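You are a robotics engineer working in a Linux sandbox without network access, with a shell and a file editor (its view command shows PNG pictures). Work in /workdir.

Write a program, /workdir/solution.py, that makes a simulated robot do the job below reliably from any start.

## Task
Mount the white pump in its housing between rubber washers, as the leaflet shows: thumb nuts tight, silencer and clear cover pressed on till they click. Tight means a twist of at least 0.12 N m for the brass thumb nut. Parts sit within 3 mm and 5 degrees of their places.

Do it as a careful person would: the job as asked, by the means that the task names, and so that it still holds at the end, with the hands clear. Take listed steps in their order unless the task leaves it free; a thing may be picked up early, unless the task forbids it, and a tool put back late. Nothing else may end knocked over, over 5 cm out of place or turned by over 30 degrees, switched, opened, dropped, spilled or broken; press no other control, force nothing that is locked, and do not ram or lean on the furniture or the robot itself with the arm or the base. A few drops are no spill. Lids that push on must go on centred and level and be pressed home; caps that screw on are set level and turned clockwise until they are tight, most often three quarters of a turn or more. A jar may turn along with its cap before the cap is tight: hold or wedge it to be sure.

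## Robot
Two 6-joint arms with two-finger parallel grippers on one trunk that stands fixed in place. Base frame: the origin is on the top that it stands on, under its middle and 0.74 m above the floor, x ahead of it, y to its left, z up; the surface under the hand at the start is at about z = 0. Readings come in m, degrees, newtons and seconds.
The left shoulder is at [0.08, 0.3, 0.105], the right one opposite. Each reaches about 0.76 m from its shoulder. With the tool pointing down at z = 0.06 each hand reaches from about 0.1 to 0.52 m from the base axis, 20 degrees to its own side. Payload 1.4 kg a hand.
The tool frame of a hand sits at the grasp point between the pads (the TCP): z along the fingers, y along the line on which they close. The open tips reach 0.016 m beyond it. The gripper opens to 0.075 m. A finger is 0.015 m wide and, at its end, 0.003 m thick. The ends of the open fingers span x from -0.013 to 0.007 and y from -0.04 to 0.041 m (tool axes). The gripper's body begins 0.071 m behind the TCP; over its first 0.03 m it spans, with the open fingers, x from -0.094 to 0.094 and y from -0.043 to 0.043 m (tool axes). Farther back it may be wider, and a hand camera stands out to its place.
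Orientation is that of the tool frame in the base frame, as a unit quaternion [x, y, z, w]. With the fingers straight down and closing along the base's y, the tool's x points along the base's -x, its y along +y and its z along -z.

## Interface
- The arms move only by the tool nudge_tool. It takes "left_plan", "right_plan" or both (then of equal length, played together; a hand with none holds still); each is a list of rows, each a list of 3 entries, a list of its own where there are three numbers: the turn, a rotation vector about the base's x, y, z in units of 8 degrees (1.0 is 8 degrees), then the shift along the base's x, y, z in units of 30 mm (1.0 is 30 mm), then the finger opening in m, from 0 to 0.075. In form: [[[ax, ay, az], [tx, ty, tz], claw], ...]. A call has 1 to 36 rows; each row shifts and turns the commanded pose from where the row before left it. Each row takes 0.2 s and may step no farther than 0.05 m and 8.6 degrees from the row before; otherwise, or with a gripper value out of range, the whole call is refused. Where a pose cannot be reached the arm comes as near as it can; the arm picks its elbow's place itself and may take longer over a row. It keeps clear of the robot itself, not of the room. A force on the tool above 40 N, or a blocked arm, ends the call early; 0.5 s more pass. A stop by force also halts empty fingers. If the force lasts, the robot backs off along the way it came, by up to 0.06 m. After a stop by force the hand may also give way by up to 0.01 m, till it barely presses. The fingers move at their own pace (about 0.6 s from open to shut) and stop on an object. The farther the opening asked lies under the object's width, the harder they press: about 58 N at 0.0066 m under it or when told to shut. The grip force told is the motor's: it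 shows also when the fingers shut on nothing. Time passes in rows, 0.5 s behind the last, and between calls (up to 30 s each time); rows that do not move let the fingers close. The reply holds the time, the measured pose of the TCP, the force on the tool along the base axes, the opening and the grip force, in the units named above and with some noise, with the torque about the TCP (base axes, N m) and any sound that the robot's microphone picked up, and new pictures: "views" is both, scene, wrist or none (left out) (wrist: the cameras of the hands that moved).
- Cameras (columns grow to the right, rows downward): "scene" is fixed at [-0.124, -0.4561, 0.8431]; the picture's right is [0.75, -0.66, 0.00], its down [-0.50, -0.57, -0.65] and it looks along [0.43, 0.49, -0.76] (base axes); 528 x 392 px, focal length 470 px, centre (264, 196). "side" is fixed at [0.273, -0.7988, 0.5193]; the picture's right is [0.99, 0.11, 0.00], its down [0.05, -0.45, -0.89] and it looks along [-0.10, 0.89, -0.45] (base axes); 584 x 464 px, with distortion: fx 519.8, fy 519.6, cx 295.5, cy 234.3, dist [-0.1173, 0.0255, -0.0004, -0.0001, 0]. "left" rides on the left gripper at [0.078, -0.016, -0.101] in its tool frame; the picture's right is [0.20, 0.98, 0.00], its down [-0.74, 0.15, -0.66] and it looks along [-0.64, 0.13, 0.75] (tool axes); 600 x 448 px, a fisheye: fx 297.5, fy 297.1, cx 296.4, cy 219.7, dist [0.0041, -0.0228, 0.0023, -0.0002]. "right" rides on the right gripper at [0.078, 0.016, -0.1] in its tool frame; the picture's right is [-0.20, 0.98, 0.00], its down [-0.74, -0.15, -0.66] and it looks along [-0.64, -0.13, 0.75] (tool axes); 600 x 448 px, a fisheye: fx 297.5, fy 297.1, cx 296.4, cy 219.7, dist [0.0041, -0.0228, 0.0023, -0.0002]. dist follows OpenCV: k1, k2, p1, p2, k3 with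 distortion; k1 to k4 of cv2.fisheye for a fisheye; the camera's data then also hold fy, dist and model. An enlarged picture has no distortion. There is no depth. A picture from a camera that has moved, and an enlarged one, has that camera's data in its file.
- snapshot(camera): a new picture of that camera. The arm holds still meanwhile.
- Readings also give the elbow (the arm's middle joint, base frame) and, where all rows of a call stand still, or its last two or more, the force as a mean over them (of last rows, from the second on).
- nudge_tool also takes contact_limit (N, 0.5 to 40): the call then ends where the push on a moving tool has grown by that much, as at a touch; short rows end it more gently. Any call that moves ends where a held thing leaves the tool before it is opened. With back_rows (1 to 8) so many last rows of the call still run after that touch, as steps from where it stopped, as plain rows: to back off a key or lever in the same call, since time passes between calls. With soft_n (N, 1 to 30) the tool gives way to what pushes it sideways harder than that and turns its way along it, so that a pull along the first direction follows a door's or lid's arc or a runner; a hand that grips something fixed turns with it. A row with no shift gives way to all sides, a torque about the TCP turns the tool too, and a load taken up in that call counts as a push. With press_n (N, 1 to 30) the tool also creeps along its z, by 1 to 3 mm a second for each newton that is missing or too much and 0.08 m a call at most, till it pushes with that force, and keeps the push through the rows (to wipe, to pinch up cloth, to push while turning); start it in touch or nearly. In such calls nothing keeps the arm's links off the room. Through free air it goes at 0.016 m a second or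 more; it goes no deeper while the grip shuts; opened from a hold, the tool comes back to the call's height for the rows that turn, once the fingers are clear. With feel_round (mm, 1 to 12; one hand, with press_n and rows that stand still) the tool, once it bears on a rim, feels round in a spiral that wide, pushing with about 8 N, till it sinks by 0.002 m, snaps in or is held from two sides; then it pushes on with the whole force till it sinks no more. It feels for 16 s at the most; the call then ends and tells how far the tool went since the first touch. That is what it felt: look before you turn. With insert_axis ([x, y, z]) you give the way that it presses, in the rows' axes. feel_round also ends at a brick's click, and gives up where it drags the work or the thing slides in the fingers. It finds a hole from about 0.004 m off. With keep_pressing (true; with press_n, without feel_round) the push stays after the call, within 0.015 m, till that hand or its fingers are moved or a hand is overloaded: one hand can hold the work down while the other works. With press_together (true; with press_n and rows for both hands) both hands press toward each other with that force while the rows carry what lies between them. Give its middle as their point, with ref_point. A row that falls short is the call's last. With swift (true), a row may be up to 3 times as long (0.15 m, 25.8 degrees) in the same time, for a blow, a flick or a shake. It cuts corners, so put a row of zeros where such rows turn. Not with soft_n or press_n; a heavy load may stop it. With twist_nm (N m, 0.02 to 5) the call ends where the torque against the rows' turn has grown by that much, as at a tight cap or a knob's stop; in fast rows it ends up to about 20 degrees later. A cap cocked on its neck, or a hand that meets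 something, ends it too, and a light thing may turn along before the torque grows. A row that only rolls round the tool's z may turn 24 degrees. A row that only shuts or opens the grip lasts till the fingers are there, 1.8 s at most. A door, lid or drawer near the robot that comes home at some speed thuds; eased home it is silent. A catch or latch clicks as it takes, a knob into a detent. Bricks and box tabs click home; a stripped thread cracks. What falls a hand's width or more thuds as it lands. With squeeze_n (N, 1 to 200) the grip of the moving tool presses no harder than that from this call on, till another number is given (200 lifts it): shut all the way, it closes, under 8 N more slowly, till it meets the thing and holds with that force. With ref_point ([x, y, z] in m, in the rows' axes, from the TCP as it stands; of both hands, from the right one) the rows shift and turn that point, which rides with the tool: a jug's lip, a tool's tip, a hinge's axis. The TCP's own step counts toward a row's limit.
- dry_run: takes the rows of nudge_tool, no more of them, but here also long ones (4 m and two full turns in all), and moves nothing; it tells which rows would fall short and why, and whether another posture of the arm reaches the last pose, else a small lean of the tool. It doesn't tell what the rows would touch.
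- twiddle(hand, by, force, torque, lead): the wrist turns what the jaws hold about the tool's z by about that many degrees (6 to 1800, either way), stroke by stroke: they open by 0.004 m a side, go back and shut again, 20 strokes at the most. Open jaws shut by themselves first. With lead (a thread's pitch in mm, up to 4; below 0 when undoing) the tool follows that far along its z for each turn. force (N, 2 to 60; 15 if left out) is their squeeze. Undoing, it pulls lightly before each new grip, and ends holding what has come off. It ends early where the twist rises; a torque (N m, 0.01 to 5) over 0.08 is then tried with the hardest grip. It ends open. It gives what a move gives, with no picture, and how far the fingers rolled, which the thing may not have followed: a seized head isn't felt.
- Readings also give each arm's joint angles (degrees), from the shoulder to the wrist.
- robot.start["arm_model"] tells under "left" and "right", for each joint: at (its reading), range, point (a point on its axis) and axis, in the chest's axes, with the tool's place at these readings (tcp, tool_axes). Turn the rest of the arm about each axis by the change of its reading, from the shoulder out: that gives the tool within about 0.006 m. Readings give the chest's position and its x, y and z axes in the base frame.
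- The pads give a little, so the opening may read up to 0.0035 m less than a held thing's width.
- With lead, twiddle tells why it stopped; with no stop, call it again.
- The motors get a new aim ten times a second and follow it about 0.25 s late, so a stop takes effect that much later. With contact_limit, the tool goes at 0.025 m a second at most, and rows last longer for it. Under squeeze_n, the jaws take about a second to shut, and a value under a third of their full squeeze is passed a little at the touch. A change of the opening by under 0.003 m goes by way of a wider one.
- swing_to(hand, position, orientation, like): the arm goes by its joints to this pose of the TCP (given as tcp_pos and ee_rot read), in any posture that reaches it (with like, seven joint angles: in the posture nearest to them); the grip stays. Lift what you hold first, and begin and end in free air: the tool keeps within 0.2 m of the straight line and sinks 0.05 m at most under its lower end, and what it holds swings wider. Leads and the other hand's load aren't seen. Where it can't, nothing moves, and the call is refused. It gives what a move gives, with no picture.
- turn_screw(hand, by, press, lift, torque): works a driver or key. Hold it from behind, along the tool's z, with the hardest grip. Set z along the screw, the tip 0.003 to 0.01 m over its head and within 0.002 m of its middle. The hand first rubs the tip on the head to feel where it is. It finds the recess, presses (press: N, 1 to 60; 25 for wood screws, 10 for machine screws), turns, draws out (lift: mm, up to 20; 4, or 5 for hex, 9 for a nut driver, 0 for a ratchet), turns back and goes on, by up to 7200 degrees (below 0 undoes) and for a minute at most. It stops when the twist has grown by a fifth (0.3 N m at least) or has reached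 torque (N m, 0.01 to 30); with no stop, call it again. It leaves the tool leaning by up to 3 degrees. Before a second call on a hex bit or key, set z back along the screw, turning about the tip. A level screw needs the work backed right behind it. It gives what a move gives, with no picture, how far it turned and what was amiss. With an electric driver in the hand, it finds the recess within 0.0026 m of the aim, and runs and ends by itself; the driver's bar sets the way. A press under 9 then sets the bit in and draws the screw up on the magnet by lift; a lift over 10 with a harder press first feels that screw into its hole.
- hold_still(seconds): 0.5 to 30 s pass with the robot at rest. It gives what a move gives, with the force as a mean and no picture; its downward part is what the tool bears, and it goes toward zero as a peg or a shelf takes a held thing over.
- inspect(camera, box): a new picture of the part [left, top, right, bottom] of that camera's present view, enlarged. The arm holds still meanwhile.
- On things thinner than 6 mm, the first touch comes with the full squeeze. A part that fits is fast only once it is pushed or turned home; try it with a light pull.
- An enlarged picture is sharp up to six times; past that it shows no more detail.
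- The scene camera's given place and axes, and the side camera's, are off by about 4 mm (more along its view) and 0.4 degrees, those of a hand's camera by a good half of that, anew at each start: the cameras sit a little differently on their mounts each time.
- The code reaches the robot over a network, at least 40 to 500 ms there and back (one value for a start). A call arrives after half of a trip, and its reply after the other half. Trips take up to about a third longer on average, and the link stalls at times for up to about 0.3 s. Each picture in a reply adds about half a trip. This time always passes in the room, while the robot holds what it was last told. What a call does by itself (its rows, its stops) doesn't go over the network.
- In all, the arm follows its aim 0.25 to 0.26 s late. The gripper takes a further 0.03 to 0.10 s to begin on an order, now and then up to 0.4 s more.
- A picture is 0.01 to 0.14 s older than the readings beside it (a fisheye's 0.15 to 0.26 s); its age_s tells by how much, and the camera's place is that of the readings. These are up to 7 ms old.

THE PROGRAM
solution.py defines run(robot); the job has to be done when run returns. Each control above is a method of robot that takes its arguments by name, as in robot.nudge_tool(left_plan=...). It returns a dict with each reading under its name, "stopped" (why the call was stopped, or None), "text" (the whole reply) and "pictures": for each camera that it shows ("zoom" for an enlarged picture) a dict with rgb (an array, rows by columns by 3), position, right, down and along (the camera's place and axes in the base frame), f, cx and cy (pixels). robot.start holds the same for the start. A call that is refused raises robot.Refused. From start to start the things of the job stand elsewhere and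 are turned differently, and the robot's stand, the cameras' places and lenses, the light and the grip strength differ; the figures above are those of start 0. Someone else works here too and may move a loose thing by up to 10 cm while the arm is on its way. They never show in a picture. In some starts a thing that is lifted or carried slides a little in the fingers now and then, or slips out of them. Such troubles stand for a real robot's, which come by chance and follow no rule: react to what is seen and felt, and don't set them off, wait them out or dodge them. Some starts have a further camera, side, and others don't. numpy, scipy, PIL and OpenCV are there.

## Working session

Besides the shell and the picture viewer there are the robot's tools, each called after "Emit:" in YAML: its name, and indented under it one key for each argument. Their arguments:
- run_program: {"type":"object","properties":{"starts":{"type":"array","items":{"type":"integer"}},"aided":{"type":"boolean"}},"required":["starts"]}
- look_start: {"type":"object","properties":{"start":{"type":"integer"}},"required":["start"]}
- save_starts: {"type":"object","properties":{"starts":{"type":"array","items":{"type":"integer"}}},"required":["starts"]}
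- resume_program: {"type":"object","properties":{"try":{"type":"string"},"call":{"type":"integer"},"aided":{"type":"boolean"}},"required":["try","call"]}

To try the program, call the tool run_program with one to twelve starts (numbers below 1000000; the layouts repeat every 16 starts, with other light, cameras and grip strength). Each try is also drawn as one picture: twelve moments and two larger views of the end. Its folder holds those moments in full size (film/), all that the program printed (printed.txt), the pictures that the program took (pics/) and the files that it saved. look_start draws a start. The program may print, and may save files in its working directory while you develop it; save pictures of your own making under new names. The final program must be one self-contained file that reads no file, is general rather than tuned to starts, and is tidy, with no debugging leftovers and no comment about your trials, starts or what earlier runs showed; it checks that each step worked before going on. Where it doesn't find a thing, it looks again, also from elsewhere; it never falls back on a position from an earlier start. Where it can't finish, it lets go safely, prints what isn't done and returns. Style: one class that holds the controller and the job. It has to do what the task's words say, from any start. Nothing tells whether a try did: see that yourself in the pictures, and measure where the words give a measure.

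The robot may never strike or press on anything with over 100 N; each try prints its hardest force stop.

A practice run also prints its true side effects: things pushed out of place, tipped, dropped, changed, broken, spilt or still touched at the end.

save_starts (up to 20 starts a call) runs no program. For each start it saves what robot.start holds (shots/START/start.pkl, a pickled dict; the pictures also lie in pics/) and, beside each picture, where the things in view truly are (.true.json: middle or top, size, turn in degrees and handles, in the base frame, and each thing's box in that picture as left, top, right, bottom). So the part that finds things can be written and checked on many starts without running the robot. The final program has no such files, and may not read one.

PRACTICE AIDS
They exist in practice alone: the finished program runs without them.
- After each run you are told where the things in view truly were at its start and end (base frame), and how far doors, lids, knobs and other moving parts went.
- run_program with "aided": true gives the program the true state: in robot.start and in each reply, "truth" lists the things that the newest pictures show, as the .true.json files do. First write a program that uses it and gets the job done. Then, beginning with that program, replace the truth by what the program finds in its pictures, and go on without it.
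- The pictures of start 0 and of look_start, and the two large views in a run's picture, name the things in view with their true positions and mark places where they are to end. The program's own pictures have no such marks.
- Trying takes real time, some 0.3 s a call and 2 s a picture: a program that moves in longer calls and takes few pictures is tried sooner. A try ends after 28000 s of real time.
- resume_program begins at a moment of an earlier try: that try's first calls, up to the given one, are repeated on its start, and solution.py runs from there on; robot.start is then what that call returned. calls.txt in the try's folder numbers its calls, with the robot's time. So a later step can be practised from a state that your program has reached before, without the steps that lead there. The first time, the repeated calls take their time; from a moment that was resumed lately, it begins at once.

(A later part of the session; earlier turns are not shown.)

Emit:
run_program:
  starts: [92,12,28,60,94,83]
  aided: true

```text
start 92: the program ran to its end; ended at 120 s after 108 calls; force stops 0; side effects: none; picture: runs/037_start92/film.png
truly, at the start (base frame, m): thick rubber washer middle [0.253, 0.101, 0.01], turned -114.0 degrees; thick rubber washer middle [0.236, 0.063, 0.01], turned -114.0 degrees; thick rubber washer middle [0.219, 0.025, 0.01], turned -114.0 degrees; thick rubber washer middle [0.292, 0.084, 0.01], turned -114.0 degrees; thick rubber washer middle [0.274, 0.046, 0.01], turned -114.0 degrees; thick rubber washer middle [0.257, 0.008, 0.01], turned -114.0 degrees; white pump middle [0.413, 0.024, 0.012], turned -65.0 degrees; brass thumb nut middle [0.287, -0.229, 0.006], turned -69.0 degrees; brass thumb nut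 middle [0.2, -0.215, 0.006], turned -120.0 degrees; brass thumb nut middle [0.266, -0.289, 0.006], turned -128.0 degrees; blue silencer middle [0.127, -0.377, 0.008], turned -126.0 degrees; clear pump cover middle [0.41, -0.298, 0.036], turned -149.0 degrees; black pump housing middle [0.32, -0.12, 0.056], turned -90.0 degrees; yellow washer carrier middle [0.255, 0.055, 0.006], turned -114.0 degrees; leaflet middle [0.615, -0.051, 0.133], turned -90.0 degrees
truly, at the end (base frame, m): thick rubber washer middle [0.253, 0.101, 0.01], turned -114.0 degrees; thick rubber washer middle [0.236, 0.063, 0.01], turned -114.0 degrees; thick rubber washer middle [0.219, 0.025, 0.01], turned -114.0 degrees; thick rubber washer middle [0.292, 0.084, 0.01], turned -114.0 degrees; thick rubber washer middle [0.274, 0.046, 0.01], turned -114.0 degrees; thick rubber washer middle [0.257, 0.008, 0.01], turned -114.0 degrees; white pump middle [0.413, 0.024, 0.012], turned -65.0 degrees; brass thumb nut middle [0.287, -0.229, 0.006], turned -69.0 degrees; brass thumb nut middle [0.2, -0.215, 0.006], turned -120.0 degrees; brass thumb nut middle [0.266, -0.289, 0.006], turned -128.0 degrees; blue silencer middle [0.315, -0.417, 0.008], turned -175.0 degrees; clear pump cover middle [0.41, -0.298, 0.036], turned -149.0 degrees; black pump housing middle [0.32, -0.12, 0.056], turned -90.0 degrees; yellow washer carrier middle [0.255, 0.055, 0.006], turned -114.0 degrees
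GOT it (np.float64(3.9999999999999987), np.float64(-0.8556170332082415))
calls 109 pics 33 real 198 cpu 13

start 12: the program ran to its end; ended at 131 s after 111 calls; force stops 0; side effects: none; picture: runs/037_start12/film.png
truly, at the start (base frame, m): thick rubber washer middle [0.253, 0.101, 0.01], turned -114.0 degrees; thick rubber washer middle [0.236, 0.063, 0.01], turned -114.0 degrees; thick rubber washer middle [0.219, 0.025, 0.01], turned -114.0 degrees; thick rubber washer middle [0.292, 0.084, 0.01], turned -114.0 degrees; thick rubber washer middle [0.274, 0.046, 0.01], turned -114.0 degrees; thick rubber washer middle [0.257, 0.008, 0.01], turned -114.0 degrees; white pump middle [0.413, 0.024, 0.012], turned -65.0 degrees; brass thumb nut middle [0.287, -0.229, 0.006], turned -69.0 degrees; brass thumb nut middle [0.2, -0.215, 0.006], turned -120.0 degrees; brass thumb nut middle [0.266, -0.289, 0.006], turned -128.0 degrees; blue silencer middle [0.127, -0.377, 0.008], turned -126.0 degrees; clear pump cover middle [0.41, -0.298, 0.036], turned -149.0 degrees; black pump housing middle [0.32, -0.12, 0.056], turned -90.0 degrees; yellow washer carrier middle [0.255, 0.055, 0.006], turned -114.0 degrees; leaflet middle [0.615, -0.051, 0.133], turned -90.0 degrees
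truly, at the end (base frame, m): thick rubber washer middle [0.253, 0.101, 0.01], turned -114.0 degrees; thick rubber washer middle [0.236, 0.063, 0.01], turned -114.0 degrees; thick rubber washer middle [0.219, 0.025, 0.01], turned -114.0 degrees; thick rubber washer middle [0.292, 0.084, 0.01], turned -114.0 degrees; thick rubber washer middle [0.274, 0.046, 0.01], turned -114.0 degrees; thick rubber washer middle [0.257, 0.008, 0.01], turned -114.0 degrees; white pump middle [0.413, 0.024, 0.012], turned -65.0 degrees; brass thumb nut middle [0.287, -0.229, 0.006], turned -69.0 degrees; brass thumb nut middle [0.2, -0.215, 0.006], turned -120.0 degrees; brass thumb nut middle [0.266, -0.289, 0.006], turned -128.0 degrees; blue silencer middle [0.313, -0.417, 0.008], turned -175.0 degrees; clear pump cover middle [0.41, -0.298, 0.036], turned -149.0 degrees; black pump housing middle [0.32, -0.12, 0.056], turned -90.0 degrees; yellow washer carrier middle [0.255, 0.055, 0.006], turned -114.0 degrees
GOT it (np.float64(3.9999999999999987), np.float64(-0.8614853151936869))
calls 112 pics 36 real 197 cpu 14

start 28: the program ran to its end; ended at 125 s after 122 calls; force stops 0; side effects: none; picture: runs/037_start28/film.png
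truly, at the start (base frame, m): thick rubber washer middle [0.253, 0.101, 0.01], turned -114.0 degrees; thick rubber washer middle [0.236, 0.063, 0.01], turned -114.0 degrees; thick rubber washer middle [0.219, 0.025, 0.01], turned -114.0 degrees; thick rubber washer middle [0.292, 0.084, 0.01], turned -114.0 degrees; thick rubber washer middle [0.274, 0.046, 0.01], turned -114.0 degrees; thick rubber washer middle [0.257, 0.008, 0.01], turned -114.0 degrees; white pump middle [0.413, 0.024, 0.012], turned -65.0 degrees; brass thumb nut middle [0.287, -0.229, 0.006], turned -69.0 degrees; brass thumb nut middle [0.2, -0.215, 0.006], turned -120.0 degrees; brass thumb nut middle [0.266, -0.289, 0.006], turned -128.0 degrees; blue silencer middle [0.127, -0.377, 0.008], turned -126.0 degrees; clear pump cover middle [0.41, -0.298, 0.036], turned -149.0 degrees; black pump housing middle [0.32, -0.12, 0.056], turned -90.0 degrees; yellow washer carrier middle [0.255, 0.055, 0.006], turned -114.0 degrees; leaflet middle [0.615, -0.051, 0.133], turned -90.0 degrees
truly, at the end (base frame, m): thick rubber washer middle [0.253, 0.101, 0.01], turned -114.0 degrees; thick rubber washer middle [0.236, 0.063, 0.01], turned -114.0 degrees; thick rubber washer middle [0.219, 0.025, 0.01], turned -114.0 degrees; thick rubber washer middle [0.292, 0.084, 0.01], turned -114.0 degrees; thick rubber washer middle [0.274, 0.046, 0.01], turned -114.0 degrees; thick rubber washer middle [0.257, 0.008, 0.01], turned -114.0 degrees; white pump middle [0.413, 0.024, 0.012], turned -65.0 degrees; brass thumb nut middle [0.287, -0.229, 0.006], turned -69.0 degrees; brass thumb nut middle [0.2, -0.215, 0.006], turned -120.0 degrees; brass thumb nut middle [0.266, -0.289, 0.006], turned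 -128.0 degrees; blue silencer middle [0.317, -0.417, 0.008], turned 170.0 degrees; clear pump cover middle [0.41, -0.298, 0.036], turned -149.0 degrees; black pump housing middle [0.32, -0.12, 0.056], turned -90.0 degrees; yellow washer carrier middle [0.255, 0.055, 0.006], turned -114.0 degrees
GOT it (np.float64(5.000000000000001), np.float64(-1.351048780423945))
calls 123 pics 31 real 204 cpu 14

start 60: the program ran to its end; ended at 128 s after 127 calls; force stops 0; side effects: none; picture: runs/037_start60/film.png
truly, at the start (base frame, m): thick rubber washer middle [0.253, 0.101, 0.01], turned -114.0 degrees; thick rubber washer middle [0.236, 0.063, 0.01], turned -114.0 degrees; thick rubber washer middle [0.219, 0.025, 0.01], turned -114.0 degrees; thick rubber washer middle [0.292, 0.084, 0.01], turned -114.0 degrees; thick rubber washer middle [0.274, 0.046, 0.01], turned -114.0 degrees; thick rubber washer middle [0.257, 0.008, 0.01], turned -114.0 degrees; white pump middle [0.413, 0.024, 0.012], turned -65.0 degrees; brass thumb nut middle [0.287, -0.229, 0.006], turned -69.0 degrees; brass thumb nut middle [0.2, -0.215, 0.006], turned -120.0 degrees; brass thumb nut middle [0.266, -0.289, 0.006], turned -128.0 degrees; blue silencer middle [0.127, -0.377, 0.008], turned -126.0 degrees; clear pump cover middle [0.41, -0.298, 0.036], turned -149.0 degrees; black pump housing middle [0.32, -0.12, 0.056], turned -90.0 degrees; yellow washer carrier middle [0.255, 0.055, 0.006], turned -114.0 degrees; leaflet middle [0.615, -0.051, 0.133], turned -90.0 degrees
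truly, at the end (base frame, m): thick rubber washer middle [0.253, 0.101, 0.01], turned -114.0 degrees; thick rubber washer middle [0.236, 0.063, 0.01], turned -114.0 degrees; thick rubber washer middle [0.219, 0.025, 0.01], turned -114.0 degrees; thick rubber washer middle [0.292, 0.084, 0.01], turned -114.0 degrees; thick rubber washer middle [0.274, 0.046, 0.01], turned -114.0 degrees; thick rubber washer middle [0.257, 0.008, 0.01], turned -114.0 degrees; white pump middle [0.413, 0.024, 0.012], turned -65.0 degrees; brass thumb nut middle [0.287, -0.229, 0.006], turned -69.0 degrees; brass thumb nut middle [0.2, -0.215, 0.006], turned -120.0 degrees; brass thumb nut middle [0.266, -0.289, 0.006], turned -128.0 degrees; blue silencer middle [0.31, -0.415, 0.008], turned 170.0 degrees; clear pump cover middle [0.41, -0.298, 0.036], turned -149.0 degrees; black pump housing middle [0.32, -0.12, 0.056], turned -90.0 degrees; yellow washer carrier middle [0.255, 0.055, 0.006], turned -114.0 degrees
GOT it (np.float64(5.0), np.float64(-1.3731228751372457))
calls 128 pics 33 real 193 cpu 14

start 94: the program ran to its end; ended at 121 s after 106 calls; force stops 0; side effects: none; picture: runs/037_start94/film.png
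truly, at the start (base frame, m): thick rubber washer middle [0.181, 0.198, 0.01], turned -99.0 degrees; thick rubber washer middle [0.214, 0.146, 0.01], turned -62.0 degrees; thick rubber washer middle [0.234, 0.109, 0.01], turned -62.0 degrees; thick rubber washer middle [0.231, 0.203, 0.01], turned -62.0 degrees; thick rubber washer middle [0.251, 0.166, 0.01], turned -62.0 degrees; thick rubber washer middle [0.271, 0.129, 0.01], turned -62.0 degrees; white pump middle [0.538, 0.185, 0.012], turned -70.0 degrees; brass thumb nut middle [0.193, -0.104, 0.006], turned 175.0 degrees; brass thumb nut middle [0.165, -0.153, 0.006], turned -115.0 degrees; brass thumb nut middle [0.244, -0.193, 0.006], turned -64.0 degrees; blue silencer middle [0.146, -0.262, 0.008], turned 10.0 degrees; clear pump cover middle [0.382, -0.257, 0.036], turned -82.0 degrees; yellow washer carrier middle [0.233, 0.156, 0.006], turned -62.0 degrees; leaflet middle [0.6, -0.099, 0.133], turned -90.0 degrees; black pump housing middle [0.32, -0.02, 0.056], turned -90.0 degrees
truly, at the end (base frame, m): thick rubber washer middle [0.181, 0.198, 0.01], turned -99.0 degrees; thick rubber washer middle [0.214, 0.146, 0.01], turned -62.0 degrees; thick rubber washer middle [0.234, 0.109, 0.01], turned -62.0 degrees; thick rubber washer middle [0.231, 0.203, 0.01], turned -62.0 degrees; thick rubber washer middle [0.251, 0.166, 0.01], turned -62.0 degrees; thick rubber washer middle [0.271, 0.129, 0.01], turned -62.0 degrees; white pump middle [0.538, 0.185, 0.012], turned -70.0 degrees; brass thumb nut middle [0.193, -0.104, 0.006], turned 175.0 degrees; brass thumb nut middle [0.165, -0.153, 0.006], turned -115.0 degrees; brass thumb nut middle [0.244, -0.193, 0.006], turned -64.0 degrees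; blue silencer middle [0.311, -0.38, 0.008], turned 14.0 degrees; clear pump cover middle [0.382, -0.257, 0.036], turned -82.0 degrees; yellow washer carrier middle [0.233, 0.156, 0.006], turned -62.0 degrees; black pump housing middle [0.32, -0.02, 0.056], turned -90.0 degrees
GOT it (np.float64(6.0), np.float64(-0.3621998908384241))
calls 107 pics 38 real 203 cpu 15

start 83: the program ran to its end; ended at 126 s after 111 calls; force stops 0; side effects: none; picture: runs/037_start83/film.png
truly, at the start (base frame, m): thick rubber washer middle [0.228, 0.25, 0.01], turned -110.0 degrees; thick rubber washer middle [0.213, 0.21, 0.01], turned -110.0 degrees; thick rubber washer middle [0.198, 0.171, 0.01], turned -110.0 degrees; thick rubber washer middle [0.267, 0.235, 0.01], turned -110.0 degrees; thick rubber washer middle [0.252, 0.196, 0.01], turned -110.0 degrees; thick rubber washer middle [0.238, 0.156, 0.01], turned -110.0 degrees; white pump middle [0.414, 0.151, 0.012], turned 159.0 degrees; brass thumb nut middle [0.276, -0.169, 0.006], turned -106.0 degrees; brass thumb nut middle [0.119, -0.171, 0.006], turned -55.0 degrees; brass thumb nut middle [0.195, -0.22, 0.006], turned -107.0 degrees; blue silencer middle [0.144, -0.337, 0.008], turned -113.0 degrees; clear pump cover middle [0.435, -0.214, 0.036], turned -89.0 degrees; yellow washer carrier middle [0.233, 0.203, 0.006], turned -110.0 degrees; black pump housing middle [0.32, -0.02, 0.056], turned -90.0 degrees; leaflet middle [0.619, -0.041, 0.133], turned -90.0 degrees
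truly, at the end (base frame, m): thick rubber washer middle [0.228, 0.25, 0.01], turned -110.0 degrees; thick rubber washer middle [0.213, 0.21, 0.01], turned -110.0 degrees; thick rubber washer middle [0.198, 0.171, 0.01], turned -110.0 degrees; thick rubber washer middle [0.267, 0.235, 0.01], turned -110.0 degrees; thick rubber washer middle [0.252, 0.196, 0.01], turned -110.0 degrees; thick rubber washer middle [0.238, 0.156, 0.01], turned -110.0 degrees; white pump middle [0.414, 0.151, 0.012], turned 159.0 degrees; brass thumb nut middle [0.276, -0.169, 0.006], turned -106.0 degrees; brass thumb nut middle [0.119, -0.171, 0.006], turned -55.0 degrees; brass thumb nut middle [0.195, -0.22, 0.006], turned -107.0 degrees; blue silencer middle [0.324, -0.337, 0.008], turned -53.0 degrees; clear pump cover middle [0.435, -0.214, 0.036], turned -89.0 degrees; yellow washer carrier middle [0.233, 0.203, 0.006], turned -110.0 degrees; black pump housing middle [0.32, -0.02, 0.056], turned -90.0 degrees
GOT it (np.float64(6.0), np.float64(0.41435296360362095))
calls 112 pics 43 real 205 cpu 16
```

```bash
cd /workdir; for s in 92 12 28 60 94 83; do echo == $s; grep -E "GRIP|foot|out of reach|do not get" runs/037_start$s/log.txt | cut -c1-175 | awk '/foot/{f=f" ("$4","$6" r"$8" c"$10")"; next} /GRIP/{print "   "f; f=""} {print}' | tail -22 | cut -c1-600; done
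```

```text
== 92
    (-30,0 r105 c80) (-45,0 r105 c70) (60,0 r105 c60) (75,0 r105 c50) (90,0 r105 c60) (-15,-8 r106 c50) (-30,-8 r106 c60) (-44,-8 r106 c70) (59,-8 r106 c60) (-59,-8 r106 c70) (74,-8 r105 c30) (89,-8 r105 c50) (-15,-16 r108 c30) (-29,-16 r108 c50) (-44,-16 r107 c60) (-59,-16 r107 c70)
#92 GRIP silencer [ 124.5 -382.6    0.5]  right yaw 23 tilt -16 dry runs 41 
== 12
    (-30,0 r104 c80) (-45,0 r104 c70) (60,0 r104 c50) (-60,0 r104 c70) (75,0 r104 c50) (90,0 r104 c60) (-15,-8 r106 c70) (-30,-8 r106 c70) (-44,-8 r106 c70) (59,-8 r105 c60) (-59,-8 r105 c70) (74,-8 r105 c30) (89,-8 r104 c50) (-15,-16 r107 c30) (-29,-16 r107 c50) (-44,-16 r107 c70) (58,-16 r106 c80) (-59,-16 r106 c70)
#95 GRIP silencer [ 124.9 -381.7   -0.2]  right yaw 24 tilt -16 dry runs 41 
== 28
    (60,0 r104 c80) (75,0 r104 c50) (90,0 r104 c70) (-15,-8 r105 c60) (-30,-8 r105 c70) (-44,-8 r105 c80) (59,-8 r105 c60) (-59,-8 r105 c80) (74,-8 r104 c30) (89,-8 r104 c50) (-15,-16 r107 c40) (-29,-16 r107 c60) (-44,-16 r106 c70) (-59,-16 r106 c70) (73,-16 r105 c10) (88,-16 r104 c40) (103,-16 r103 c60) (0,-24 r109 c50) (-14,-24 r108 c20) (-29,-24 r108 c40) (-43,-24 r107 c60) (-58,-24 r106 c80) (72,-24 r105 c50)
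#107 GRIP silencer [ 122.6 -382.9    0.4]  right yaw 37 tilt -24 dry runs 58 
== 60
    (60,0 r104 c80) (75,0 r104 c60) (90,0 r104 c70) (-15,-8 r105 c60) (-30,-8 r105 c70) (-44,-8 r105 c80) (59,-8 r104 c60) (74,-8 r104 c40) (89,-8 r104 c60) (-15,-16 r107 c40) (-29,-16 r106 c60) (-44,-16 r106 c70) (-59,-16 r105 c70) (73,-16 r104 c10) (88,-16 r104 c40) (103,-16 r103 c60) (0,-24 r108 c60) (-14,-24 r108 c20) (-29,-24 r108 c50) (-43,-24 r107 c70) (-58,-24 r106 c80) (72,-24 r105 c50)
#109 GRIP silencer [ 123.4 -382.1    0.1]  right yaw 38 tilt -24 dry runs 58 
== 94
    (-30,0 r94 c50) (-30,-8 r95 c30) (-44,-8 r95 c30) (-29,-16 r97 c20)
#91 GRIP silencer [ 146.4 -263.5    2.3]  right yaw -22 tilt -16 dry runs 38 
== 83
    (-30,0 r101 c70) (-45,0 r101 c70) (-30,-8 r102 c50) (-44,-8 r102 c20) (-29,-16 r104 c30)
#96 GRIP silencer [ 153.1 -339.4    2.1]  right yaw -68 tilt -16 dry runs 38 
```

```bash
cd /workdir && ls && wc -l src/*.py && cp -r src src_ctx10a && cat build.py && ls resume.txt 2>&1
```

```text
__pycache__
ba.py
build.py
devjob.py
devkit.py
dv.py
ed.py
fit0.py
kin.py
lg.sh
lib.py
mos.py
pics
rp.py
runs
shots
sinks.py
slides.py
solution.py
src
src_ctx4
src_ctx5a
src_ctx6a
src_ctx6b
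src_ctx7a
src_ctx8a
src_ctx8b
src_ctx9a
start0
t1.py
t10.py
t11.py
t12.py
t13.py
t14.py
t15.py
t16.py
t17.py
t18.py
t19.py
t2.py
t20.py
t21.py
t22.py
t23.py
t24.py
t25.py
t26.py
t3.py
t30.py
t31.py
t4.py
t5.py
t6.py
t7.py
t8.py
t9.py
tally.py
tmp
truth.py
x1.py
x10.py
x11.py
x12.py
x13.py
x14.py
x15.py
x16.py
x17.py
x18.py
x2.py
x3.py
x4.py
x5.py
x6.py
x7.py
x8.py
x9.py
xlib.py
xnut.py
   95 src/a_geom.py
   61 src/b_models.py
  191 src/b_shapes.py
  151 src/c_vision.py
   62 src/d_find.py
  260 src/e_arm.py
  126 src/f_see.py
   75 src/g_find.py
  179 src/h_pick.py
   22 src/head.py
  241 src/i_job.py
 1463 total
"""build.py [final | devfile]: concatenates src/ into solution.py"""
import sys,glob
ORDER=['head','a_geom','b_models','b_shapes','c_vision','d_find','e_arm','f_see','g_find','h_pick','i_job']
def source():
    return ''.join(open(f).read() for n in ORDER for f in glob.glob(f'/workdir/src/{n}.py'))
if __name__=='__main__':
    s=source()
    if sys.argv[1]!='final':
        s+='\n'+open('/workdir/devkit.py').read()+'\n'+''.join(open(f).read() for f in sys.argv[1:])
    open('/workdir/solution.py','w').write(s)
ls: cannot access 'resume.txt': No such file or directory
```

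```bash
cd /workdir && cat src/head.py src/a_geom.py src/b_models.py src/b_shapes.py
```

```text
"""Mounts the white pump in its housing: washers, pump, washers, thumb nuts, silencer, cover.

The arms' readings are some millimetres and degrees off, so all fine work is steered by the hand cameras: outlines
of the fingers, the housing and the parts are fitted to enlarged pictures, and a Kalman filter learns each arm's errors.
"""
import re
from functools import partial
from itertools import groupby, product
from types import SimpleNamespace

import cv2
import numpy as np
from numpy.linalg import inv, norm
from scipy.spatial.transform import Rotation

MM = 0.001
DEG = np.pi / 180
UP = np.array([0.0, 0.0, 1.0])
STEEPEST_TILT = 43 * DEG
STILL = np.zeros(6)
EDGE_CONTRAST, GLARE = 0.07, np.log(170)
FROM_AFAR = (14, 12, 10, 8, 6, 4, 3, 2, 1.5, 1, 1)


# ---------------------------------------------------------------- rigid motions
def turn(vector):
    """Rotation matrix of a rotation vector."""
    return cv2.Rodrigues(np.array(vector, float))[0]


def turn_vector(matrix):
    return cv2.Rodrigues(matrix)[0].ravel()


def frame(position=(0, 0, 0), rotation=np.eye(3)):
    pose = np.eye(4)
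    pose[:3, :3], pose[:3, 3] = rotation, position
    return pose


def upright(position, yaw=0.0):
    return frame(position, turn(UP * yaw))


def carry(pose, points):
    return np.asarray(points) @ pose[:3, :3].T + pose[:3, 3]


def nudged(pose, step):
    """The pose shifted by step[:3] and turned by step[3:] about its own origin."""
    return frame(pose[:3, 3] + step[:3], turn(step[3:]) @ pose[:3, :3])


def step_between(start, end):
    return np.r_[end[:3, 3] - start[:3, 3], turn_vector(end[:3, :3] @ start[:3, :3].T)]


def raised(pose, height):
    return frame(UP * height) @ pose


def at_height(pose, height):
    return raised(pose, height - pose[2, 3])


def lean_of(pose):
    """Angle between a pose's z axis and the vertical."""
    return np.arccos(min(1.0, abs(pose[2, 2])))


def spread(shift, angle):
    """Covariance of a pose step from standard deviations (one value or three) in m and radians."""
    return np.diag(np.r_[np.broadcast_to(shift, 3), np.broadcast_to(angle, 3)] ** 2)


def heading(angle):
    return np.stack([np.cos(angle), np.sin(angle), np.zeros_like(angle)], -1)


def bearing(vector):
    return np.arctan2(vector[1], vector[0])


def wrapped(angle, period=2 * np.pi):
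    return (angle + period / 2) % period - period / 2


def gap(a, b):
    """Level distance between two poses."""
    return norm(a[:2, 3] - b[:2, 3])


def tool_axes(yaw, tilt):
    """Fingers down with the hand camera looking toward yaw, and the tips swung that way by tilt."""
    return turn(UP * yaw) @ turn([0, -tilt, 0]) @ np.diag([-1.0, 1.0, -1.0])


def righting_tilt(hold):
    """The tool's tilt at which a part stands upright, given its pose in the tool's frame."""
    return (np.arctan2(-hold[0, 2], -hold[2, 2]) + 50 * DEG) % (2 * np.pi) - 50 * DEG


def can_stand(hold):
    """Whether the hand can tilt far enough to hold a part upright."""
    return abs(righting_tilt(hold)) < STEEPEST_TILT


def forward(arm, joints):
    """The tool's pose by the arm's model, and its Jacobian."""
    rotation, shift = np.eye(3), np.zeros(3)
    axes, points = np.empty((6, 3)), np.empty((6, 3))
    for i, angle in enumerate(joints - arm.rest):
        axes[i], points[i] = rotation @ arm.axes[i], rotation @ arm.points[i] + shift
        rotation = rotation @ turn(arm.axes[i] * angle)
        shift = points[i] - rotation @ arm.points[i]
    pose = frame(shift, rotation) @ arm.rest_pose
    return pose, np.c_[np.cross(axes, pose[:3, 3] - points), axes].T


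# ---------------------------------------------------------------- outlines
# An outline maps the eye's place in a thing's own frame to rows of: a point on an edge, the edge's direction,
# the outward direction, the polarity (+1 if it is brighter outside, -1 if darker, 0 if unknown) and a weight.
def edge_rows(points, along, outward, polarity=0, weight=1.0):
    rows = np.empty((len(points), 11))
    rows[:, :3], rows[:, 3:6], rows[:, 6:9], rows[:, 9], rows[:, 10] = points, along, outward, polarity, weight
    return rows


def segment(start, end, outward, count, polarity=0):
    start, end = np.array(start, float), np.array(end, float)
    return edge_rows(start + np.linspace(0.06, 0.94, count)[:, None] * (end - start), end - start, outward, polarity)


def ring(eye, centre, radius, count, polarity=0, side=0):
    """A level circle; side is +1 for the half nearest to the eye and -1 for the far half."""
    outward = heading((np.arange(count) + 0.5) * 2 * np.pi / count)
    points = centre + radius * outward
    return edge_rows(points, np.cross(UP, outward), outward, polarity, side * ((eye - points) * outward).sum(1) >= 0)


def flanks(eye, foot, radius, height, count, polarity=0):
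    """The two straight sides of an upright cylinder."""
    toward = (eye - foot)[:2]
    aside = np.arccos(min(1.0, radius / (norm(toward) + 1e-9)))
    sides = heading(np.arctan2(toward[1], toward[0]) + np.array([-aside, aside]))
    return np.vstack([segment(foot + radius * way, foot + radius * way + UP * height, way, count, polarity)
                      for way in sides])


def lathe(eye, profile, count, polarity=0):
    """Edges of a turned body whose profile of (radius, height) runs up its outside and down its bore."""
    profile = np.array(profile)
    outward = heading((np.arange(count) + 0.5) * 2 * np.pi / count)
    runs = np.diff(profile, axis=0)
    faces = [rise * outward - widening * UP for widening, rise in runs]
    rows = []
    for i, (radius, height) in enumerate(profile[1:-1]):
        points = radius * outward + UP * height
        below, above = (((eye - points) * face).sum(1) > 0 for face in faces[i:i + 2])
        bore = runs[i:i + 2, 1].min() < 0
        rim = (below != above) & ~bore
        inner = 0.5 * ((eye[2] - height) * (height - profile[:, 1].max() / 2) > 0) if bore else 0.25
        rows.append(edge_rows(points, np.cross(UP, outward), outward, polarity * rim,
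                              np.where(rim, 1.0, (below | above) * inner)))
        if abs(runs[i + 1, 0]) < 1e-9 and not bore:
            rows.append(flanks(eye, UP * height, radius, runs[i + 1, 1], count // 8, polarity))
    return np.vstack(rows)


def unhidden(eye, rows, cylinders):
    """Takes the weight off the rows that upright cylinders (x, y, radius, bottom, top) hide from the eye."""
    rays = eye - rows[:, :3]
    for x, y, radius, bottom, top in cylinders:
        low, high = (np.clip((z - rows[:, 2]) / rays[:, 2], 0, 1) for z in (bottom, top))
        offset = rows[:, :2] - [x, y]
        nearest = np.clip(-(offset * rays[:, :2]).sum(1) / ((rays[:, :2] ** 2).sum(1) + 1e-12), low, high)
        rows[:, 10] *= (high <= low + 1e-4) | (norm(offset + nearest[:, None] * rays[:, :2], axis=1) > radius)
    return rows


# ---------------------------------------------------------------- the things' shapes, each in its own frame
STUDS = 43 * MM * heading(np.radians([0, 120, 240]))
FLANGE_TOP, RIM_TOP, BOSS_TOP, STUD_TOP = 51.5 * MM, 58.4 * MM, 58.8 * MM, 88.9 * MM
PUMP_PLATE, PUMP_TOP, NIPPLE_TOP = 2.4 * MM, 16 * MM, 24 * MM
HOUSING_BULK = [(0, 0, 55 * MM, 0, 40 * MM), (0, 0, 65 * MM, 38 * MM, 50 * MM), (0, 0, 59 * MM, 40 * MM, 57 * MM)]
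STUD_BULK = [(x, y, 3.5 * MM, BOSS_TOP, STUD_TOP) for x, y, _ in STUDS]

# Corners of a finger in the tool's frame, with y counted outward from its pad.
FINGER_TIP = 15.6 * MM
FINGER_BACK = MM * np.array([[5.2, 0, 15.2], [5.9, 2.67, 15.65], [6.07, 7.56, -12.55], [6.6, 21.25, -46.6]])
FINGER_PAD = MM * np.array([[5.2, 0, 15.2], [-5.3, 0, 15.1], [-20.1, 0, -1.6], [-37, 0, -36.6]])
FINGER_RIB = MM * np.array([[-5.3, 3, 15.1], [-25, 8, -6], [-42, 14, -24], [-61, 19, -38], [-95, 21, -43]])
FINGER_ROOT = MM * np.array([[8, 0, -71], [8, 30, -71], [8, 27, -55], [-50, 0, -71]])


def turned_part(profile, polarity=0):
    return partial(lathe, profile=MM * np.array(profile), count=48, polarity=polarity)


def housing_outline(eye, bulk=()):
    """bulk holds the cylinders of the parts that are mounted."""
    plate = []
    for way in heading(np.radians([0, 90, 180, 270])):
        aside = np.cross(UP, way)
        middle = 80 * MM * way + UP * (0 if eye @ way > 80 * MM else 4 * MM)
        plate += [segment(middle - 78 * MM * aside, middle + 78 * MM * aside, way, 30, 1),
                  ring(eye, 66 * MM * (way + aside) + UP * 5.6 * MM, 4.3 * MM, 10, -1)]
    rows = [unhidden(eye, np.vstack(plate), HOUSING_BULK),
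            unhidden(eye, ring(eye, UP * FLANGE_TOP, 64 * MM, 80), [(0, 0, 60 * MM, FLANGE_TOP, 58 * MM)]),
            ring(eye, UP * RIM_TOP, 56.6 * MM, 60, 1, -1), ring(eye, UP * RIM_TOP, 58.7 * MM, 60, 0, -1),
            ring(eye, UP * BOSS_TOP, 11 * MM, 16, 0, 1)]
    rows += [ring(eye, stud + UP * BOSS_TOP, 10 * MM, 20, -1) for stud in STUDS]
    rows = [unhidden(eye, np.vstack(rows), STUD_BULK)]
    for stud in STUDS:
        rows += [flanks(eye, stud + UP * BOSS_TOP, 2.5 * MM, 29 * MM, 10),
                 ring(eye, stud + UP * STUD_TOP, 1.8 * MM, 10, 0, -1)]
    return unhidden(eye, np.vstack(rows), bulk)


def pump_outline(eye):
    rows = [ring(eye, UP * 3.7 * MM, 21.5 * MM, 48, 0, 1)]
    for stud in STUDS:
        way = stud / norm(stud)
        ear = ring(eye, stud + UP * PUMP_PLATE, 9 * MM, 28)
        ear[:, 10] *= ear[:, 6:9] @ way > -0.6
        rows += [ear, ring(eye, stud + UP * PUMP_PLATE, 3 * MM, 14)]
        for aside in (np.cross(UP, way), np.cross(way, UP)):
            edge = 6.9 * MM * aside + UP * PUMP_PLATE
            rows.append(segment(edge + 22 * MM * way, edge + 36 * MM * way, aside, 6))
    rows = unhidden(eye, np.vstack(rows), [(0, 0, 18.5 * MM, 0, PUMP_TOP)])
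    return np.vstack([rows, ring(eye, UP * PUMP_TOP, 17.8 * MM, 48), flanks(eye, UP * 4 * MM, 18 * MM, 11 * MM, 4)])


def cover_outline(eye):
    return np.vstack([ring(eye, UP * 57.5 * MM, 13.7 * MM, 32, 1, 1), ring(eye, UP * 71.7 * MM, 13.3 * MM, 32, 1, -1),
                      flanks(eye, UP * 58 * MM, 13.7 * MM, 13 * MM, 6, 1), ring(eye, 0 * UP, 63.5 * MM, 90, 1, 1),
                      flanks(eye, UP * 5 * MM, 63.2 * MM, 45 * MM, 8, 1)])


def on_finger(corners, side, opening):
    return (corners + [0, opening / 2, 0]) * [1, side, 1]


def finger_outline(eye, opening):
    rows = []
    for side in (-1, 1):
        back, pad = on_finger(FINGER_BACK, side, opening), on_finger(FINGER_PAD, side, opening)
        rows += [segment(a, b, [0, side, 1], count, 1) for a, b, count in zip(back, back[1:], (3, 12, 14))]
        rows += [segment(a, b, [0, -side, 0], count, 1) for a, b, count in zip(pad, pad[1:], (6, 10, 12))]
    return np.vstack(rows)


def gripper_hulls(opening):
    """Convex pieces, in the tool's frame, that make up what the hand camera sees of the gripper."""
    pieces = (np.r_[FINGER_BACK[:3], FINGER_PAD], np.r_[FINGER_BACK[2:], FINGER_PAD[2:], FINGER_ROOT])
    body = MM * np.array([[x, y, z] for x in (-50, -20, 15) for y in (-85, -40, 0, 40, 85) for z in (-69, -115)])
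    return [body] + [on_finger(piece, side, opening) for piece in pieces for side in (-1, 1)]


def gripper_points(opening):
    """Points all over the side of the gripper that faces the work: fingers, body, camera and wrist."""
    edges = [np.linspace(a, b, 6) for chain in (FINGER_BACK, FINGER_PAD, FINGER_RIB) for a, b in zip(chain, chain[1:])]
    body = list(product(range(-94, 10, 10), np.linspace(-43, 43, 9), [-71]))
    body += product(np.linspace(66, 92, 4), np.linspace(-28, 28, 7), (-103, -114, -125))
    wrist = 146 * heading(np.radians(np.arange(90, 271, 15))) - 132 * UP
    return np.vstack([on_finger(np.vstack(edges), side, opening) for side in (-1, 1)] + [MM * np.vstack([body, wrist])])


def part(outline, bulk, width, room, tips, squeeze, tint):
    """bulk: cylinders that enclose it. It is gripped across width with the tips that far above its foot; in mm.

    tint is the range of the warmth of its colour.
    """
    bulk = MM * np.array(bulk, float)
    return SimpleNamespace(outline=outline, bulk=bulk, height=bulk[:, 4].max(), width=width * MM, tips=tips * MM,
                           radius=(norm(bulk[:, :2], axis=1) + bulk[:, 2]).max(), opening=(width + 2 * room) * MM,
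                           squeeze=squeeze, tint=tint)


NEUTRAL, RUBBER, BRASS, BLUE = (-0.35, 0.55), (-0.35, 0.8), (0.8, 9), (-9, -0.35)
PARTS = {
    "washer": part(turned_part([(0, 0), (8.9, 0), (9.5, 0.6), (9.5, 8.4), (8.9, 9), (3.9, 9), (2.9, 8.2), (2.9, 0)], 1),
                   [(0, 0, 9.7, 0, 9)], width=19, room=4, tips=2.2, squeeze=20, tint=RUBBER),
    "nut": part(turned_part([(3.7, 6), (3.7, 0), (8.35, 0), (8.85, 0.5), (8.85, 11.5), (8.35, 12), (3.7, 12),
                             (3.7, 6)]),
                [(0, 0, 9.3, 0, 12)], width=18, room=5, tips=3, squeeze=25, tint=BRASS),
    "silencer": part(turned_part([(3.35, 8), (3.35, 1), (4.5, 0), (8, 0), (8, 14), (6.5, 16), (0, 16)]),
                     [(0, 0, 8.2, 0, 16)], width=16, room=6, tips=5, squeeze=30, tint=BLUE),
    "cover": part(cover_outline, [(0, 0, 64, 0, 57.5), (0, 0, 14, 57.5, 72)],
                  width=27.5, room=8, tips=60, squeeze=45, tint=NEUTRAL),
    "pump": part(pump_outline, [(0, 0, 22, 0, 4), (0, 0, 18.5, 0, 16), (0, 0, 4, 0, 24)]
                 + [(x * k, y * k, 9.5, 0, 2.4) for x, y, _ in STUDS / MM for k in (0.65, 1)],
                 width=36, room=7, tips=6, squeeze=30, tint=NEUTRAL),
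}


def seats(kind, places, height, entry):
    """Where parts of a kind belong in the housing's frame, the height at which each meets what guides it, and how
    far it stands proud until it is screwed down."""
    return [SimpleNamespace(kind=kind, pose=frame(place + UP * height), entry=entry, proud=5.2 * MM * (kind == "nut"))
            for place in places]


SNAPPING, LEANING = ("silencer", "cover"), 8 * DEG
PUMP_SEAT, MIDDLE = BOSS_TOP + PARTS["washer"].height, np.zeros((1, 3))
SEATS = (seats("washer", STUDS, BOSS_TOP, STUD_TOP) + seats("pump", MIDDLE, PUMP_SEAT, STUD_TOP)
         + seats("washer", STUDS, PUMP_SEAT + PUMP_PLATE, STUD_TOP)
         + seats("nut", STUDS, PUMP_SEAT + PUMP_PLATE + PARTS["washer"].height, STUD_TOP)
         + seats("silencer", MIDDLE, 85 * MM, PUMP_SEAT + NIPPLE_TOP) + seats("cover", MIDDLE, FLANGE_TOP, RIM_TOP))


def loose_part(kind, pose, upset=True):
    """A part that is not mounted; if upset, it may lean or have fallen over."""
    return SimpleNamespace(kind=kind, pose=pose, upset=upset)


def middle_of(kind, pose):
    return carry(pose, UP * PARTS[kind].height / 2)


def ground_of(kind, pose):
    """The point under a part's middle that is level with its lowest point."""
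    shape, axis = PARTS[kind], pose[:3, 2]
    return middle_of(kind, pose) - UP * (abs(axis[2]) * shape.height + norm(axis[:2]) * shape.width) / 2


def resting(kind, ground, axes):
    """The pose of a part that rests, turned so, on a point of the ground."""
    return frame(ground - ground_of(kind, frame(rotation=axes)), axes)


def possible_poses(thing):
    """The poses that a loose part may have at its place, in groups of like ones, each with how far it may lean from
    them. A nut's ends look alike, so the end that was up stays up; a washer may go either way up."""
    if thing.kind == "pump":
        return [([thing.pose @ upright(0, yaw) for yaw in np.radians(np.arange(0, 120, 3))], DEG)]
    if thing.kind == "cover" or not thing.upset:
        return [([thing.pose], DEG)]
    axis, ground = thing.pose[:3, 2], ground_of(thing.kind, thing.pose)
    flip = 180 * (thing.kind == "nut" and axis[2] < 0)
    tips = [flip, flip + 25, flip - 25, 90] + [-90, 155, -155, 180] * (thing.kind == "silencer")
    sectors = bearing(axis) + np.radians(np.arange(-80, 81, 20)).reshape(-1, 3)
    return [([resting(thing.kind, ground, turn(UP * yaw) @ turn([0, tip * DEG, 0])) for yaw in yaws],
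             10 * DEG if tip % 90 else DEG) for tip in tips for yaws in (sectors if tip % 180 else [[0]])]


def bulk_of(thing):
    """The upright cylinders that enclose a part, in the frame in which its pose is given."""
    shape = PARTS[thing.kind]
    if thing.pose[2, 2] < np.cos(LEANING):
        x, y, z = middle_of(thing.kind, thing.pose)
        return [(x, y, np.hypot(shape.radius, shape.height / 2), z - shape.radius, z + shape.radius)]
    bulk = shape.bulk.copy()
    bulk[:, :2] = bulk[:, :2] @ thing.pose[:2, :2].T + thing.pose[:2, 3]
    bulk[:, 3:] += thing.pose[2, 3]
    return list(bulk)


def hulls_of(kind, pose):
    circle = heading(np.radians(np.arange(0, 360, 20)))
    return [carry(pose, np.vstack([[x, y, z] + radius * circle for z in heights]))
            for x, y, radius, *heights in PARTS[kind].bulk]


def clearance(points, cylinders):
    """How far the points stay from the nearest of some cylinders that stand on the table."""
    cylinders = np.array(cylinders)
    aside = norm(points[:, None, :2] - cylinders[:, :2], axis=2) - cylinders[:, 2]
    return np.maximum(aside, points[:, 2:] - cylinders[:, 4]).min()
```

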